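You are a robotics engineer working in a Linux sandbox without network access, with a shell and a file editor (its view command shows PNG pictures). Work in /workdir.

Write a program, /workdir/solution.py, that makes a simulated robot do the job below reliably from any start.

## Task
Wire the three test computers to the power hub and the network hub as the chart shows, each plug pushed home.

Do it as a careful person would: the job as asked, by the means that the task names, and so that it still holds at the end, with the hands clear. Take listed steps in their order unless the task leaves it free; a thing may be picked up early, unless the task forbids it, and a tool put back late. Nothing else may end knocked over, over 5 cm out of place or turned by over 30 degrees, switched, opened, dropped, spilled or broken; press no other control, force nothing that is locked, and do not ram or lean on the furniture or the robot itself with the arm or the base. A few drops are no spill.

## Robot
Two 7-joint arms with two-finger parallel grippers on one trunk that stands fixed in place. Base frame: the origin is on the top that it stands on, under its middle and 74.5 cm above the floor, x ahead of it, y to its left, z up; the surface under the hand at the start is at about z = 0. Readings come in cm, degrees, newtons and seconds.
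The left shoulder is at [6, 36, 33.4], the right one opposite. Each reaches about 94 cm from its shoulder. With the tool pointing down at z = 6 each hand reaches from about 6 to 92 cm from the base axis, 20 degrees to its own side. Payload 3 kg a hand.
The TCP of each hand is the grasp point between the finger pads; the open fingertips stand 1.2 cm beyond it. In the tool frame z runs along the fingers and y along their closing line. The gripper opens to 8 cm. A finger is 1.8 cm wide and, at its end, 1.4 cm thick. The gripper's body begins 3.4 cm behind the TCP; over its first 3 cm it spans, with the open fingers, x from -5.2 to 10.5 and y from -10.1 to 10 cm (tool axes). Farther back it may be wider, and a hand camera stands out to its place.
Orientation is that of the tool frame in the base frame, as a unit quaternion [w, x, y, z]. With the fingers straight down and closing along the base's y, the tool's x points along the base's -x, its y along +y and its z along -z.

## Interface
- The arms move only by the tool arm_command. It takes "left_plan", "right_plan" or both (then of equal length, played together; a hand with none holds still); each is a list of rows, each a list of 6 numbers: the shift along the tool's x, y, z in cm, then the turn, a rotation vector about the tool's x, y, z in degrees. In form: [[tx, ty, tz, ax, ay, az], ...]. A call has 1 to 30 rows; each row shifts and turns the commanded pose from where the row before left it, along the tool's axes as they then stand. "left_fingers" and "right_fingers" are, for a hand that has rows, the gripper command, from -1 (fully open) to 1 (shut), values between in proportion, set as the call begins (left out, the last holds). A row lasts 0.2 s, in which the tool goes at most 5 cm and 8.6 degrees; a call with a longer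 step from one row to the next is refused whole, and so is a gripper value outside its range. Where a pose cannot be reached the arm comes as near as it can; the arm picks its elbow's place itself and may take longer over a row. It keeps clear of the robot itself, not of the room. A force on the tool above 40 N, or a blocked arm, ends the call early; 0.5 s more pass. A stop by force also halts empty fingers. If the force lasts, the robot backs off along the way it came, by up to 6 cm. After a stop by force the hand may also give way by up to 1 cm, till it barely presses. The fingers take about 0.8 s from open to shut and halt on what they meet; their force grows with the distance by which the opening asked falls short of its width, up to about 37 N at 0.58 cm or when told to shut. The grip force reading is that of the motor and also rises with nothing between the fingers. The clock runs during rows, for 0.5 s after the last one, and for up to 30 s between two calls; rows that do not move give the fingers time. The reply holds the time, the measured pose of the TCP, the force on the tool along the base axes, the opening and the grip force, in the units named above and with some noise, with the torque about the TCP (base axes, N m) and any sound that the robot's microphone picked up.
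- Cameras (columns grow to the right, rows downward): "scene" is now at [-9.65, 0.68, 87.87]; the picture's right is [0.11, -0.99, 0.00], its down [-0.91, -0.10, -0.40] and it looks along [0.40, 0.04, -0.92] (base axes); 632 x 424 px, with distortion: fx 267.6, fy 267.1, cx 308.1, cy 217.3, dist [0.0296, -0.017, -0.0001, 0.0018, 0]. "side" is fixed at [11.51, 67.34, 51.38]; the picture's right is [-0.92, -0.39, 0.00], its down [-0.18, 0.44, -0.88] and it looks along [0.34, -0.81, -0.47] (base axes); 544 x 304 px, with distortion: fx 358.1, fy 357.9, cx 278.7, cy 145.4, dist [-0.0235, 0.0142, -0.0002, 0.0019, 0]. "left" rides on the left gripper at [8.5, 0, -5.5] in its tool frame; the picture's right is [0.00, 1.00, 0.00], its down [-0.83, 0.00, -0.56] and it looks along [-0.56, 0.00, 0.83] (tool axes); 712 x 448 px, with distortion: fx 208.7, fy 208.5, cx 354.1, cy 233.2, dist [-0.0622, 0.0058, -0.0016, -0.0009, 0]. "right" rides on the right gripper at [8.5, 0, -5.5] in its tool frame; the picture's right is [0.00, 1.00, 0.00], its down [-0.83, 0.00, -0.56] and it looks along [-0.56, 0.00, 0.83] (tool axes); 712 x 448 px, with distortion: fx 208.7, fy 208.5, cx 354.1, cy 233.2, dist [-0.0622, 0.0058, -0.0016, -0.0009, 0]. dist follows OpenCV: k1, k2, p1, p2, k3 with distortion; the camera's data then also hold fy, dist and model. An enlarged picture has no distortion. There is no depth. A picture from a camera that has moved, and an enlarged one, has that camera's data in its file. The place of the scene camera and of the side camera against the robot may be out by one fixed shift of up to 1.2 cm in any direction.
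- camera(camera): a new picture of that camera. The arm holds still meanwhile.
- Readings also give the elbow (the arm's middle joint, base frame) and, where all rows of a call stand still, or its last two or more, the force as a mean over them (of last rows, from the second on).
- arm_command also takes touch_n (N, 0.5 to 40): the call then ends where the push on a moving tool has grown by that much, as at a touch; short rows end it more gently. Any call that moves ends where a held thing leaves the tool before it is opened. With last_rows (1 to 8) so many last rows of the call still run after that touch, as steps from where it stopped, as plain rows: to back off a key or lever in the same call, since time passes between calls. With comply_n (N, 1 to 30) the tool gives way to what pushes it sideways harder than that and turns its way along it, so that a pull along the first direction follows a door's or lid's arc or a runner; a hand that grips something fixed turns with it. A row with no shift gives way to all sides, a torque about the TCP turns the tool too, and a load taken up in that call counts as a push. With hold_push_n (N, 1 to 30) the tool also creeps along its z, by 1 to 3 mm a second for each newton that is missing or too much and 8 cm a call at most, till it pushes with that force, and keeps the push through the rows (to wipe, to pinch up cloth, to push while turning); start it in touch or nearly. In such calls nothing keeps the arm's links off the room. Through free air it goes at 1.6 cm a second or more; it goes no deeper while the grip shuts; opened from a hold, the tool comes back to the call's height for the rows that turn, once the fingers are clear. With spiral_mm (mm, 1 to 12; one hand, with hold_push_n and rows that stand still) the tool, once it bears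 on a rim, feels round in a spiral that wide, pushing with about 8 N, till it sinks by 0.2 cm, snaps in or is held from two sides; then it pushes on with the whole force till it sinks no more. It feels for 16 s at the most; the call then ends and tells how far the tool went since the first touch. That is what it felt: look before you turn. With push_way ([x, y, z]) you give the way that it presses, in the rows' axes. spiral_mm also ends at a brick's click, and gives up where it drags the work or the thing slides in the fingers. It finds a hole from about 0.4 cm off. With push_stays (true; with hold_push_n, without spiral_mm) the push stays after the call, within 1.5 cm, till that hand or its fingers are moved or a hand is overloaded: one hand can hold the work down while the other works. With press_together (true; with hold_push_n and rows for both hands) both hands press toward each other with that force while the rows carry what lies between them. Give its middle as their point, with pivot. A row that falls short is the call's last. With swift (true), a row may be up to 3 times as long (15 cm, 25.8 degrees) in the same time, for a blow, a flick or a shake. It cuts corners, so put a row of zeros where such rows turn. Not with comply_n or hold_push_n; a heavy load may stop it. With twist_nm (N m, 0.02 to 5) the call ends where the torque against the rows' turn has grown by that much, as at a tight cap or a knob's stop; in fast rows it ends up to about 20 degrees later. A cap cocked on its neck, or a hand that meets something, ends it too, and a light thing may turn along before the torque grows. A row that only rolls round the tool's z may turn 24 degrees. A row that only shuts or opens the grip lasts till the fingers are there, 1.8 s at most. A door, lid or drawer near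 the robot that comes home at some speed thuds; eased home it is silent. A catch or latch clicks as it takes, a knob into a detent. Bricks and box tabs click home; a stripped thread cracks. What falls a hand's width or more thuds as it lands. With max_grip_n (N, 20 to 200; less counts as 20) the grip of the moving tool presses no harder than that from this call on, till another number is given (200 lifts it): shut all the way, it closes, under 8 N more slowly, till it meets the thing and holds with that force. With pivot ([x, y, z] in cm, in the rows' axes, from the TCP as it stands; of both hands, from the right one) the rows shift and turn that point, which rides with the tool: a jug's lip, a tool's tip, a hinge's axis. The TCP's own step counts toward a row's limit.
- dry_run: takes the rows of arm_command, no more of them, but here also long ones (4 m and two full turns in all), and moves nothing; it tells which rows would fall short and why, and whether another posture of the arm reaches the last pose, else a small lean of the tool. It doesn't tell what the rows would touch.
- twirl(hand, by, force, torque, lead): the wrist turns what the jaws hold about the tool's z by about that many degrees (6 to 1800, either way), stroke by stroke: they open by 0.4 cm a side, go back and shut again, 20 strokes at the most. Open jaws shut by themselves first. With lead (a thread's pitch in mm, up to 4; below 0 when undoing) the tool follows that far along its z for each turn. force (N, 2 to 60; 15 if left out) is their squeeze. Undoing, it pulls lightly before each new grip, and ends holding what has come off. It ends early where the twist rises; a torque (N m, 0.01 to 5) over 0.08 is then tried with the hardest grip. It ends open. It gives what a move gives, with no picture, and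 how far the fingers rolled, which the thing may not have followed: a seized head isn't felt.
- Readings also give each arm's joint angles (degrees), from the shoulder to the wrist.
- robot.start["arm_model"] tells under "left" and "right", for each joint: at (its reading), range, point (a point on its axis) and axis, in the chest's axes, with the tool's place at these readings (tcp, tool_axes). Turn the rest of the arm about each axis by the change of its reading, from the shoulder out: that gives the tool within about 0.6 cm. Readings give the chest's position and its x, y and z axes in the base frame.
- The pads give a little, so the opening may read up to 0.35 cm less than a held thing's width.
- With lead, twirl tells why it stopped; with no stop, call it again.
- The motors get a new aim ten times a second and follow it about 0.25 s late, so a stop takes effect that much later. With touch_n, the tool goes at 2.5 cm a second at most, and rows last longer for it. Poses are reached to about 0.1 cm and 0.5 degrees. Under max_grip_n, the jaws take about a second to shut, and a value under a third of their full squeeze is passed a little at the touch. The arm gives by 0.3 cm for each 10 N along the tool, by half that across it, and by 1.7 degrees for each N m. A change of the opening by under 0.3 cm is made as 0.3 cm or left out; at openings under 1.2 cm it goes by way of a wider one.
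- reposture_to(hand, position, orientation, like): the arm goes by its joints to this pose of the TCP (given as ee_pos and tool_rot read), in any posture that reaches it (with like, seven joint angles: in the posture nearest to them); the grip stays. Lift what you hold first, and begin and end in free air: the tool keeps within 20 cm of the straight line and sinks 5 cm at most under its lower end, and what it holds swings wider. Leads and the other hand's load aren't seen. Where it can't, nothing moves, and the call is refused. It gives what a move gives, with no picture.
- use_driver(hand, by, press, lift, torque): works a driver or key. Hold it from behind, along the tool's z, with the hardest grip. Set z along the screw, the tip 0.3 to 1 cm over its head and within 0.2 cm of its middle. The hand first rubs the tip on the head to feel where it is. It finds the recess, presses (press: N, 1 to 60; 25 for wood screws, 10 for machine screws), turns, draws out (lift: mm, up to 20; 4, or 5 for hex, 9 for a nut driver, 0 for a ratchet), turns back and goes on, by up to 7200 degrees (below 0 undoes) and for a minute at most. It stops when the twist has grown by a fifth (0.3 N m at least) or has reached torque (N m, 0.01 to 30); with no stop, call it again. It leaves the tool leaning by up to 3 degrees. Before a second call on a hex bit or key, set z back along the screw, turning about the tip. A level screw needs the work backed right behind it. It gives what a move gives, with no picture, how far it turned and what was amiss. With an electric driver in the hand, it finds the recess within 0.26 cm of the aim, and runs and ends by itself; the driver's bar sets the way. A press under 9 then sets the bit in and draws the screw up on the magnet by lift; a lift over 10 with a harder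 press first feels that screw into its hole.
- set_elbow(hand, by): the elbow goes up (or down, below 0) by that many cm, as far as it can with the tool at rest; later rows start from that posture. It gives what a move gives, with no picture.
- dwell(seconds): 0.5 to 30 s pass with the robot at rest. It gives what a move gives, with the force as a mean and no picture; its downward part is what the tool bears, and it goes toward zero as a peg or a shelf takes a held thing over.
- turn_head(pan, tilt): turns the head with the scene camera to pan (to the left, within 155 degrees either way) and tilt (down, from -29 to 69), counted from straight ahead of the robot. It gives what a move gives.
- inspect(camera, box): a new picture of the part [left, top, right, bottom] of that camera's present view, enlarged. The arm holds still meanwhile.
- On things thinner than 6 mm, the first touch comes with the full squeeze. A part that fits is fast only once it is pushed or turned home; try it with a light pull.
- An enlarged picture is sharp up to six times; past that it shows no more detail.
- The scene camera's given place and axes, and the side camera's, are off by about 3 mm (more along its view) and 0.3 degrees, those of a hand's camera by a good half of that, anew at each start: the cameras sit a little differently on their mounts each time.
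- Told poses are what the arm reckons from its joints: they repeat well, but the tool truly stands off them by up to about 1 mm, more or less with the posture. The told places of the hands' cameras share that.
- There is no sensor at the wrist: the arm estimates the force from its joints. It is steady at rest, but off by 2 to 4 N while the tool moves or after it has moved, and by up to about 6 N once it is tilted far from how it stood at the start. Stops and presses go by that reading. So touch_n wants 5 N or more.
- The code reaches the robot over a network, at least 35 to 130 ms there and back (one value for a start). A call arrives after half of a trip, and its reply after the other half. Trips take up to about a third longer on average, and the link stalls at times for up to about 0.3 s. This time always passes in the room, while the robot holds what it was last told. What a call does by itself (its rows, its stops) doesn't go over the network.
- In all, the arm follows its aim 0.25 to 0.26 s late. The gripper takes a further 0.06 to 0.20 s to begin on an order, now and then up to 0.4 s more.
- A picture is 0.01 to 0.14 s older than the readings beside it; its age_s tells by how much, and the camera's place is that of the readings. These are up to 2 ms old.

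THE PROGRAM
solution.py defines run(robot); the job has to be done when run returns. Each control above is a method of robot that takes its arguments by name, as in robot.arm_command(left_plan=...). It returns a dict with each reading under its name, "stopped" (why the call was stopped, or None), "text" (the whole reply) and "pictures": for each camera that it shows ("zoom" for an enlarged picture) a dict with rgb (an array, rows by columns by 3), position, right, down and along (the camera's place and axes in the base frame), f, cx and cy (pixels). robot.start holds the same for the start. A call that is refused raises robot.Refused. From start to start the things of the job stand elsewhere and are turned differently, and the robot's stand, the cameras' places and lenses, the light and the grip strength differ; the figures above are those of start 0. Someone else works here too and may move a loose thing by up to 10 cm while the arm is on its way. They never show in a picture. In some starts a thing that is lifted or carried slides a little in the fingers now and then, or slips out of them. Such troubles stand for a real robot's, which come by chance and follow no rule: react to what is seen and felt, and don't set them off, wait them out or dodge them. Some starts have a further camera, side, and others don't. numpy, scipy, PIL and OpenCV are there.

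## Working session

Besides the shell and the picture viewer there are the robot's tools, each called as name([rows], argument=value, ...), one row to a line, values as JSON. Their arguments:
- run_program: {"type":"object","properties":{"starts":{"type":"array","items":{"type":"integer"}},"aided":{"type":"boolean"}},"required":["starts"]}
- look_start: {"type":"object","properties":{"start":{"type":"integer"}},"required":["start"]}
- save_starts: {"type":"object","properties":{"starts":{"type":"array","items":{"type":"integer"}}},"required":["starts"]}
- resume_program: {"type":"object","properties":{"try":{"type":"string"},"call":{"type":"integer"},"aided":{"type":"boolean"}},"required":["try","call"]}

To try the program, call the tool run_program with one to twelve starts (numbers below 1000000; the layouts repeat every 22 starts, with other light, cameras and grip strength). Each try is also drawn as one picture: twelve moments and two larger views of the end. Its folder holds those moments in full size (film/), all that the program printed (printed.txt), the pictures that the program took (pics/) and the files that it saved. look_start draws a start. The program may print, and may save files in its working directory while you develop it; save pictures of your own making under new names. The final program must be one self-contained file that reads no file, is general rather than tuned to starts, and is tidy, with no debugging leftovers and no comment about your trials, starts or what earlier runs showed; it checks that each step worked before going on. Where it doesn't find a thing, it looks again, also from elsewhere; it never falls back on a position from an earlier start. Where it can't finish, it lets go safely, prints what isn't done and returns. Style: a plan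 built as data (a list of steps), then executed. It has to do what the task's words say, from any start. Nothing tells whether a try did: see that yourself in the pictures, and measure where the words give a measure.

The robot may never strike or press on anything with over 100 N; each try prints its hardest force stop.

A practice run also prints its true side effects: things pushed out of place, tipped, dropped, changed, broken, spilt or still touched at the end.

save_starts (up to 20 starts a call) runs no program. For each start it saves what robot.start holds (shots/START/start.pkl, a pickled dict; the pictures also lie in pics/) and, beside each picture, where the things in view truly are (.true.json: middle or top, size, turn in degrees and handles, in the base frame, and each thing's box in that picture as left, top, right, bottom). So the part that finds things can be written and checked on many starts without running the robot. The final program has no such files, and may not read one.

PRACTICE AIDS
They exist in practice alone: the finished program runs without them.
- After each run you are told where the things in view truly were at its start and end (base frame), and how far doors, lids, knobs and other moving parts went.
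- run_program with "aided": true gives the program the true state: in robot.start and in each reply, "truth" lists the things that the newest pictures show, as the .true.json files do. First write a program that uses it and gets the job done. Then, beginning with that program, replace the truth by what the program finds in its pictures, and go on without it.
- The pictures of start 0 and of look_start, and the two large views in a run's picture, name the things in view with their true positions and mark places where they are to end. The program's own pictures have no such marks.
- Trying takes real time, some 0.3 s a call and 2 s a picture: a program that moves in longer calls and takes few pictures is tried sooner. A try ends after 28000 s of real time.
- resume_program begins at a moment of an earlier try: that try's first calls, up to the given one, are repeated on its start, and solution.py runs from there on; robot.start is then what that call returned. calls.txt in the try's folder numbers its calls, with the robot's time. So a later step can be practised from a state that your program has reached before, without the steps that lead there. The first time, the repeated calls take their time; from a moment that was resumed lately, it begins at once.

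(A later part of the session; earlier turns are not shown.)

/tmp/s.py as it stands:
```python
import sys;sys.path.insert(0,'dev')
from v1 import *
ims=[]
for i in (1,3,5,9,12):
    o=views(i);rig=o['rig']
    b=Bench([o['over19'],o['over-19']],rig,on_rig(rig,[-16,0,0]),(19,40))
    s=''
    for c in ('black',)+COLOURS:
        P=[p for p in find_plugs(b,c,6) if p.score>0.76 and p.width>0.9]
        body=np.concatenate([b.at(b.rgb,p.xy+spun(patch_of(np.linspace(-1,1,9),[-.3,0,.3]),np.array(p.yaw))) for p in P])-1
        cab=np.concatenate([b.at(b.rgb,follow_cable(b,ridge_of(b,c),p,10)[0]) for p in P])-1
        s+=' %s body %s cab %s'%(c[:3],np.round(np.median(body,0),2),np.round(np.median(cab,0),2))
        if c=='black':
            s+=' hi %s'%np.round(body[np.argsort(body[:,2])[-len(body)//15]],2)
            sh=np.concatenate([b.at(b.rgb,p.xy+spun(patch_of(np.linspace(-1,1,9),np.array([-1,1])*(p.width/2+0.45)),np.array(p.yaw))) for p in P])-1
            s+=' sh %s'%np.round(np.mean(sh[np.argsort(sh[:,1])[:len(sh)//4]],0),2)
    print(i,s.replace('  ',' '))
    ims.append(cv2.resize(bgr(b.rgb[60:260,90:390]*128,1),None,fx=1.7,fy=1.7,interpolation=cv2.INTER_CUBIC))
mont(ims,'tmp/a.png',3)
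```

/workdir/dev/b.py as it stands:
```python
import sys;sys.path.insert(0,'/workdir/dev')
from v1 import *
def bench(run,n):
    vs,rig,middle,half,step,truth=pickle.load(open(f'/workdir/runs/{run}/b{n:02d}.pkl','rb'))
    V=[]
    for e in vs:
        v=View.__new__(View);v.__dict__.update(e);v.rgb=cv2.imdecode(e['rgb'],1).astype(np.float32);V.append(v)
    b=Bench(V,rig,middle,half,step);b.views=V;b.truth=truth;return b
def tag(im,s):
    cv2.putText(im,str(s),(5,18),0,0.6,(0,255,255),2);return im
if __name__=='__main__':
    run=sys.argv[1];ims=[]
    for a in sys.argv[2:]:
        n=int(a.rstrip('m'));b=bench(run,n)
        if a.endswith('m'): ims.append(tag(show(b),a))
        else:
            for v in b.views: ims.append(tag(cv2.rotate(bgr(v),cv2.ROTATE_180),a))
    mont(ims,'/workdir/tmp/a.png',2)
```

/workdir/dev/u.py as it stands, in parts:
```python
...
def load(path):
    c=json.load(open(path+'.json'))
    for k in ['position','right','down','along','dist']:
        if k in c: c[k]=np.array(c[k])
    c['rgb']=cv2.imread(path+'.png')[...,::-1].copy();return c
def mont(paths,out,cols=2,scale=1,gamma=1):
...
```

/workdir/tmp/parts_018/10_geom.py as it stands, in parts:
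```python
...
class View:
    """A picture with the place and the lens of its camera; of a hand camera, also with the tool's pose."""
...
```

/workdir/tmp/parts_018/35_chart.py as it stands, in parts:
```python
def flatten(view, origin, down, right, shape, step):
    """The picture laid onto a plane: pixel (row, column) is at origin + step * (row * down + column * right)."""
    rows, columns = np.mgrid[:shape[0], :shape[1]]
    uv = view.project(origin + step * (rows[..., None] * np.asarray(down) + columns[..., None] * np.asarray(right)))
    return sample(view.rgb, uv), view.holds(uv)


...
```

```bash
cd /workdir; python dev/s.py 019 | cut -c1-230; python dev/q.py 019_start50 0 18 2>/dev/null
```

```text
== 019_start50 aborted
  regrip 7 [0.22 -0.87 4.] [-0.35 0.14 -1.6]
  #51 push_in yellow 5 V -> False | <black round [36.8 -5.5] y7 s0.98 w1.05> G([36.5 -5.5 1.4] y7 p4 r0 o1.9 b0.0 direct c0.1) yellow 5 V left
  #56 put_down P([34.2 -4.8 1.5] y-20 p13 r0) 7.40 -> | <black round [36.8 -5.5] y7 s0.98 w1.05> G([36.5 -5.5 1.4] y7 p4 r0 o1.9 b0.0 direct c0.1) yellow 5 V left
  regrip 11 [0.22 -0.92 4.] [-0.31 0.13 1.67]
  #72 push_in yellow 5 V -> False | <black round [34.7 -5.] y-11 s0.99 w1.10> G([34.5 -4.9 1.4] y-11 p4 r-0 o1.9 b0.0 direct c0.2) yellow 5 V left
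  #77 put_down P([34.2 -5.7 1.5] y-40 p15 r0) 7.40 -> 1.66 | <black round [34.7 -5.] y-11 s0.99 w1.10> G([34.5 -4.9 1.4] y-11 p4 r-0 o1.9 b0.0 direct c0.2) yellow 5 V left
  regrip 15 [0.22 -0.96 4.] [-0.03 -0.19 -8.71]
  regrip 16 [0.18 -1.15 -4.71] [0.03 -0.1 2.87]
  #108 spirals 1 | <black flat [36.5 -0.2] y-1 s0.90 w1.60> G([36.3 -0.2 1.4] y-1 p4 r-0 o2.4 b0.0 direct c0.0) POWER 2 left
  regrip 20 [0.22 -0.89 4.] [-0.31 0.11 2.75]
  #124 push_in yellow 5 V -> False | <black round [35.8 -5.8] y-61 s0.99 w1.05> G([35.7 -5.6 1.4] y-53 p4 r-0 o2.2 b0.0 direct c0.2) leave yellow 5 V left
  #129 put_down P([35.2 -3.7 1.5] y-40 p16 r0) 7.40 -> | <black round [35.8 -5.8] y-61 s0.99 w1.05> G([35.7 -5.6 1.4] y-53 p4 r-0 o2.2 b0.0 direct c0.2) leave yellow 5 V left
  #189 put_down P([31.9 -19. 1.5] y0 p12 r0) 4.00 -> | <red patch [41.5 -19.7] y-12 s0.89 w1.40> G([38. -18.9 1.5] y-12 p12 r-0 o1.2 b3.3 c4.5) leave red NET left
  #205 put_down P([31.7 -19. 1.5] y0 p12 r0) 7.40 -> | <red patch [37. -15.9] y31 s1.00 w1.45> G([34.5 -17.4 1.5] y31 p12 r0 o1.5 b2.5 c4.3) leave red NET left
  regrip 38 [0.78 -0.97 -4.] [0.37 -0.11 0.77]
  heard#241 pop [41.22 -28.21 7.19]
  #253 spirals 1 | <blue patch [35. -12.1] y-2 s1.00 w1.45> G([34.7 -12.1 1.5] y-2 p12 r-0 o2.3 b0.0 direct c0.2) NETWORK 3 left
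  #269 press_home NETWORK 3 -> None
  #275 press_home NETWORK 1 -> None
  #282 press_home yellow 5 V -> None
  #289 press_home red NET -> None
  #297 press_home POWER 2 -> None
  #324 spirals 1 | <blue patch [39.2 -10.6] y45 s0.66 w0.24> G([38.8 -10.9 1.8] y45 p20 r-5 o2.2 b0.0 direct c2.6) in[-2.1 2.1] leave blue NET left
  heard#340 pop [32.92 16.07 7.42]
  regrip 55 [0.22 -1.18 4.] [-0.1 -0.33 -13.18]
  regrip 56 [0.12 -1.51 -9.18] [0.04 0.18 12.26]
  #360 spirals 1 | <black flat [35.8 8.4] y-12 s0.89 w1.65> G([35.6 8.5 1.4] y-12 p4 r-0 o2.5 b0.0 direct c0.3) in[0.2 -0.6] leave POWER 3 left
  seat 57 POWER 2 False
  seat 59 yellow 5 V False
  #374 press_home yellow 5 V -> None
  #380 press_home POWER 2 -> None
  stop#394 the force on the tool passed its limit at 40 N (the readings [34.8 3.58 1.77]
  heard#394 thud [34.8 3.58 1.77]
  regrip 66 [0.92 -1.17 4.] None
  stop#405 the force on the tool passed its limit at 40 N (the readings [44.56 -13.47 5.46]
  regrip 67 [0.92 -1.17 4.] [2.22 -0.07 22.7]
  stop#415 the force on the tool passed its limit at 40 N (the readings [44.19 -13.17 5.76]
  regrip 68 [3.14 -1.25 26.7] [-0.01 -0.03 -18.64]
  regrip 69 [3.13 -1.28 8.06] [-0.71 -0.52 3.08]
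  #436 push_in blue 5 V -> False | <black flat [35.6 3.] y-37 s0.66 w1.80> G([34.9 3.5 1.6] y-45 p4 r5 o2.9 b0.7 direct c2.5) in[0.4 0.4] leave blue 5 V left
  #441 put_down P([34.5 -13.1 1.6] y-40 p28 r0) 7.40 -> 1.89 | <black flat [35.6 3.] y-37 s0.66 w1.80> G([34.9 3.5 1.6] y-45 p4 r5 o2.9 b0.7 direct c2.5) in[0.4 0.4] leave blue 5 V left
  #461 put_down P([30.3 -2.2 1.5] y-20 p-16 r0) 7.40 -> 1.89 | <black flat [36.6 2.1] y-47 s0.78 w1.90> G([35. 3.8 1.7] y-47 p-16 r5 o1.5 b2.5 c6.5) in[0.7 0.6] leave blue 5 V left
  #477 push_in blue 5 V -> False | <black round [32. -4.4] y-66 s1.00 w1.05> G([32.1 -4.6 1.6] y-66 p-22 r-0 o1.9 b0.0 direct c0.1) blue 5 V left
  #482 put_down P([35.6 -10. 1.5] y-40 p-12 r0) 7.40 -> 1.88 | <black round [32. -4.4] y-66 s1.00 w1.05> G([32.1 -4.6 1.6] y-66 p-22 r-0 o1.9 b0.0 direct c0.1) blue 5 V left
  #496 pick_up -> False () 5.97 2.76 | <black round [35.7 -10.] y-59 s0.94 w1.05> G([35.5 -9.7 1.5] y-59 p12 r-0 o1.9 b0.0 direct c0.7) in[1.1 -0.1] leave blue 5 V left
  regrip 91 [0.22 -1.18 4.] None
  regrip 99 [0.35 -1.32 12.] [-0. 0.13 5.48]
  ABORT
   {'in': 12, 'sweep': 8, 'roll': 7, 'spiral': 8} True t=1109 cpu=120
25
```

View /workdir/tmp/a.png

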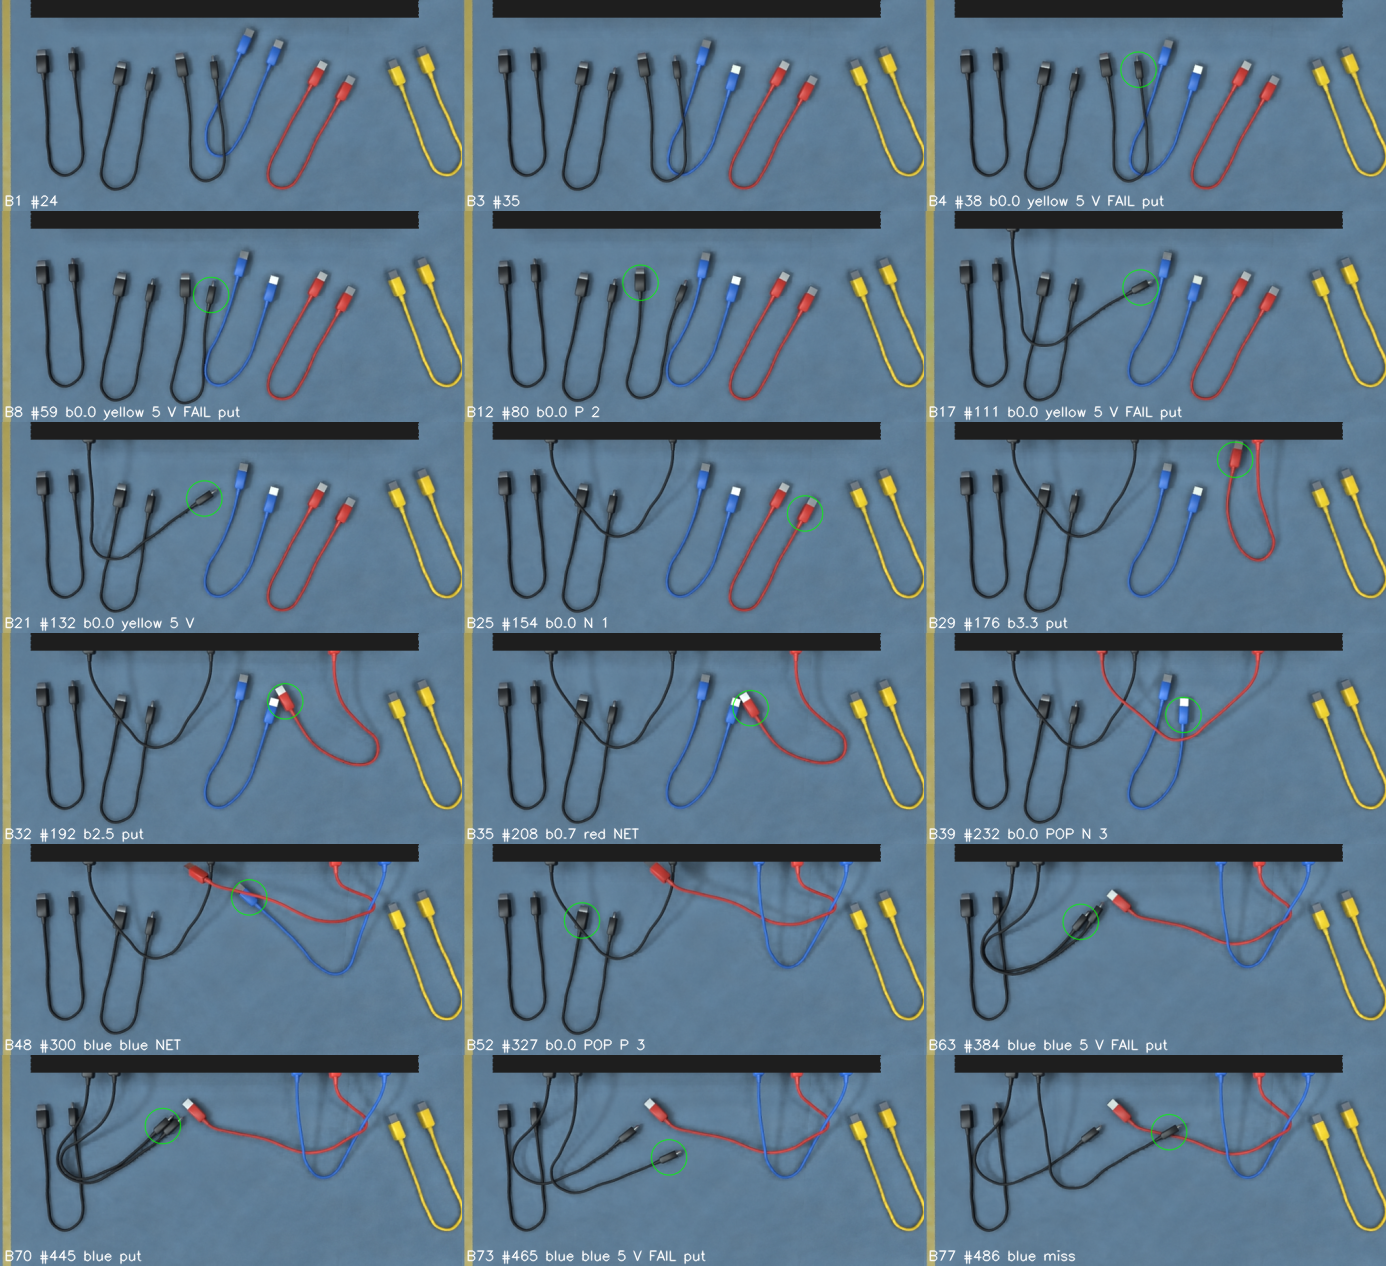

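```bash
cd /workdir; cat dev/g.py; python dev/g.py 019 7 11 15 16 20 55 56 91 99
```

```text
import sys;sys.path.insert(0,'/workdir/dev')
from h2 import *
run=sys.argv[1];ims=[]
for n in sys.argv[2:]:
    vs,kind,p,r=pickle.load(open(glob.glob(f'/workdir/runs/{run}*/g{int(n):02d}.pkl')[0],'rb'))
    for e in vs:
        v=unkeep(e);im=bgr(v).copy();draw(v,kind,p,im,(255,0,255));draw(v,kind,r,im,(0,255,0));ims.append(tag(cv2.rotate(im,cv2.ROTATE_180)[:,356-130:356+130].copy(),n))
mont(ims,'/workdir/tmp/g.png',6)Traceback (most recent call last):
  File "/workdir/dev/g.py", line 7, in <module>
    v=unkeep(e);im=bgr(v).copy();draw(v,kind,p,im,(255,0,255));draw(v,kind,r,im,(0,255,0));ims.append(tag(cv2.rotate(im,cv2.ROTATE_180)[:,356-130:356+130].copy(),n))
                                                               ~~~~^^^^^^^^^^^^^^^^^^^^^^^
  File "/workdir/dev/h2.py", line 8, in draw
    axes=v.tool@TOOL_DOWN@turn(0,-g[2]);m=v.tcp+axes@[g[0],0,g[1]]
                                  ~^^^
TypeError: 'NoneType' object is not subscriptable
```

View /workdir/tmp/g.png

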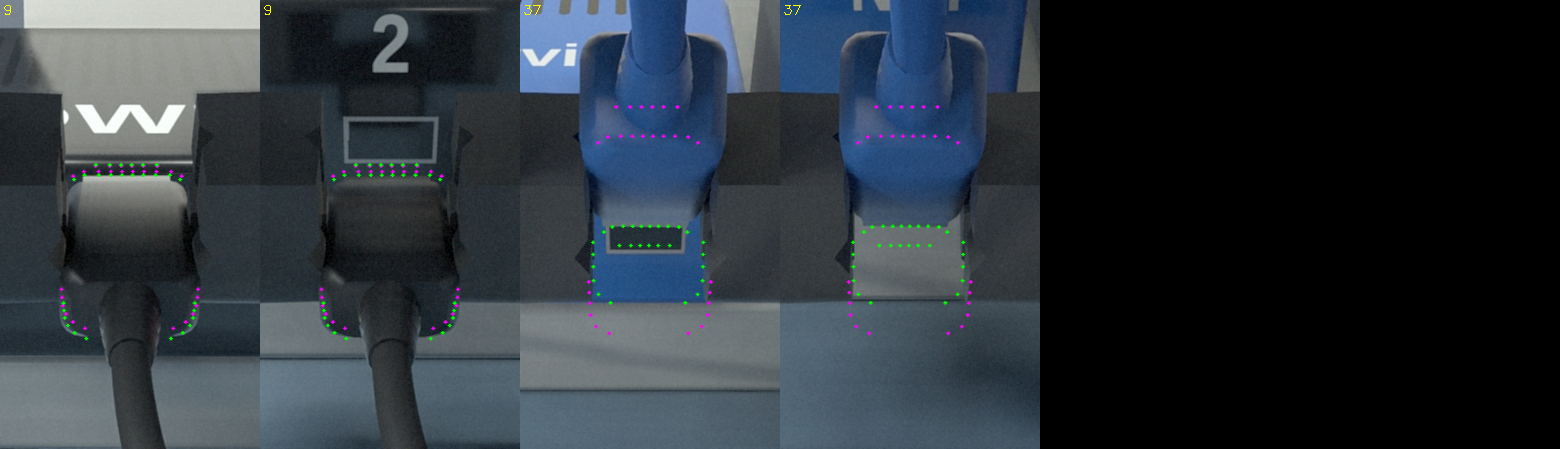

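```bash
cd /workdir; sed -i 's/draw(v,kind,r,im,(0,255,0))/draw(v,kind,p if r is None else r,im,(0,255,0))/' dev/g.py; python dev/g.py 019 7 15 16 55 56 91; grep -E "grip" runs/019_start50/log.txt | tr -s ' ' | tr '\n' ';'
```

```text
 regrip 7 [ 0.22 -0.87 4. ] [-0.35 0.14 -1.6 ]; regrip 11 [ 0.22 -0.92 4. ] [-0.31 0.13 1.67]; regrip 15 [ 0.22 -0.96 4. ] [-0.03 -0.19 -8.71]; regrip 16 [ 0.18 -1.15 -4.71] [ 0.03 -0.1 2.87]; regrip 20 [ 0.22 -0.89 4. ] [-0.31 0.11 2.75]; grip 24 [ 0.22 -0.9 4. ] [0. 0. 0.]; grip 28 [ 0.22 -0.75 4. ] [0. 0. 0.]; regrip 38 [ 0.78 -0.97 -4. ] [ 0.37 -0.11 0.77]; grip 42 [ 0.35 -0.85 12. ] [0. 0. 0.]; grip 51 [ 0.5 -1.09 20. ] [0. 0. 0.]; regrip 55 [ 0.22 -1.18 4. ] [ -0.1 -0.33 -13.18]; regrip 56 [ 0.12 -1.51 -9.18] [ 0.04 0.18 12.26]; regrip 66 [ 0.92 -1.17 4. ] None; regrip 67 [ 0.92 -1.17 4. ] [ 2.22 -0.07 22.7 ]; regrip 68 [ 3.14 -1.25 26.7 ] [ -0.01 -0.03 -18.64]; regrip 69 [ 3.13 -1.28 8.06] [-0.71 -0.52 3.08]; grip 76 [ -0.23 -0.99 -22. ] [0. 0. 0.]; grip 83 [ 0.22 -1.12 4. ] [0. 0. 0.]; grip 87 [ 0.35 -0.97 12. ] [0. 0. 0.]; regrip 91 [ 0.22 -1.18 4. ] None; grip 95 [ 0.22 -0.87 4. ] [0. 0. 0.]; regrip 99 [ 0.35 -1.32 12. ] [-0. 0.13 5.48];
```

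View /workdir/tmp/g.png

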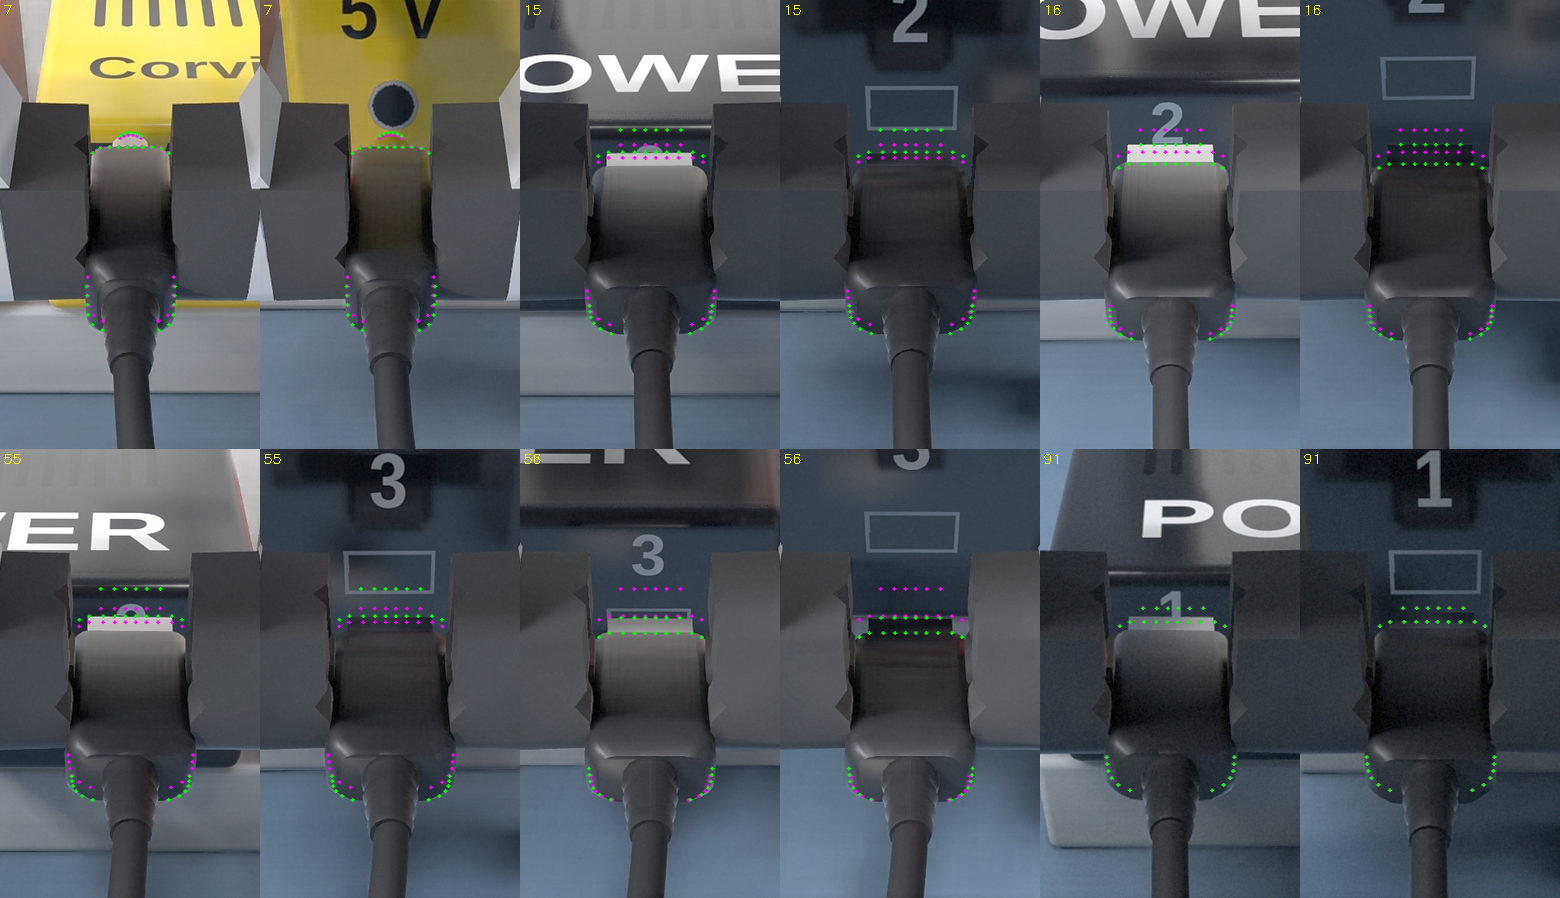

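```bash
cd /workdir; python - <<'E'
import sys;sys.path.insert(0,'/workdir/dev')
from b import *
ims=[]
for p in ('runs/016_start2/pics/000_left.png','runs/016_start2/pics/000_right.png'): pass
b=bench('016_start2',1);print(b.rig)
for i in (2,12):
    s=pickle.load(open(f'shots/{i}/start.pkl','rb'));v=View(s['pictures']['scene'])
    rgb,_=flatten(v,np.array([50,50,0.]),[-1,0,0],[0,-1,0],(400,560),0.2);im=bgr(rgb,0.7)
    for x,y in ((6,36),(6,-36),(-10,0),(0,0),(10,0),(20,-36)): cv2.circle(im,(int((50-y)*5),int((50-x)*5)),3,(0,255,0),-1)
    ims.append(im)
im=np.zeros((400,560,3),np.uint8)
for v in b.views:
    rgb,seen=flatten(v,np.array([50,50,0.]),[-1,0,0],[0,-1,0],(400,560),0.2);im[seen]=bgr(rgb,0.7)[seen]
ims.append(im)
s=pickle.load(open(f'shots/0/start.pkl','rb'));ims.append(cv2.resize(bgr(View(s['pictures']['side'])),(560,400)))
mont(ims,'tmp/a.png',2)
E
```

```text
[40.431 -7.026  4.16   0.061]
```

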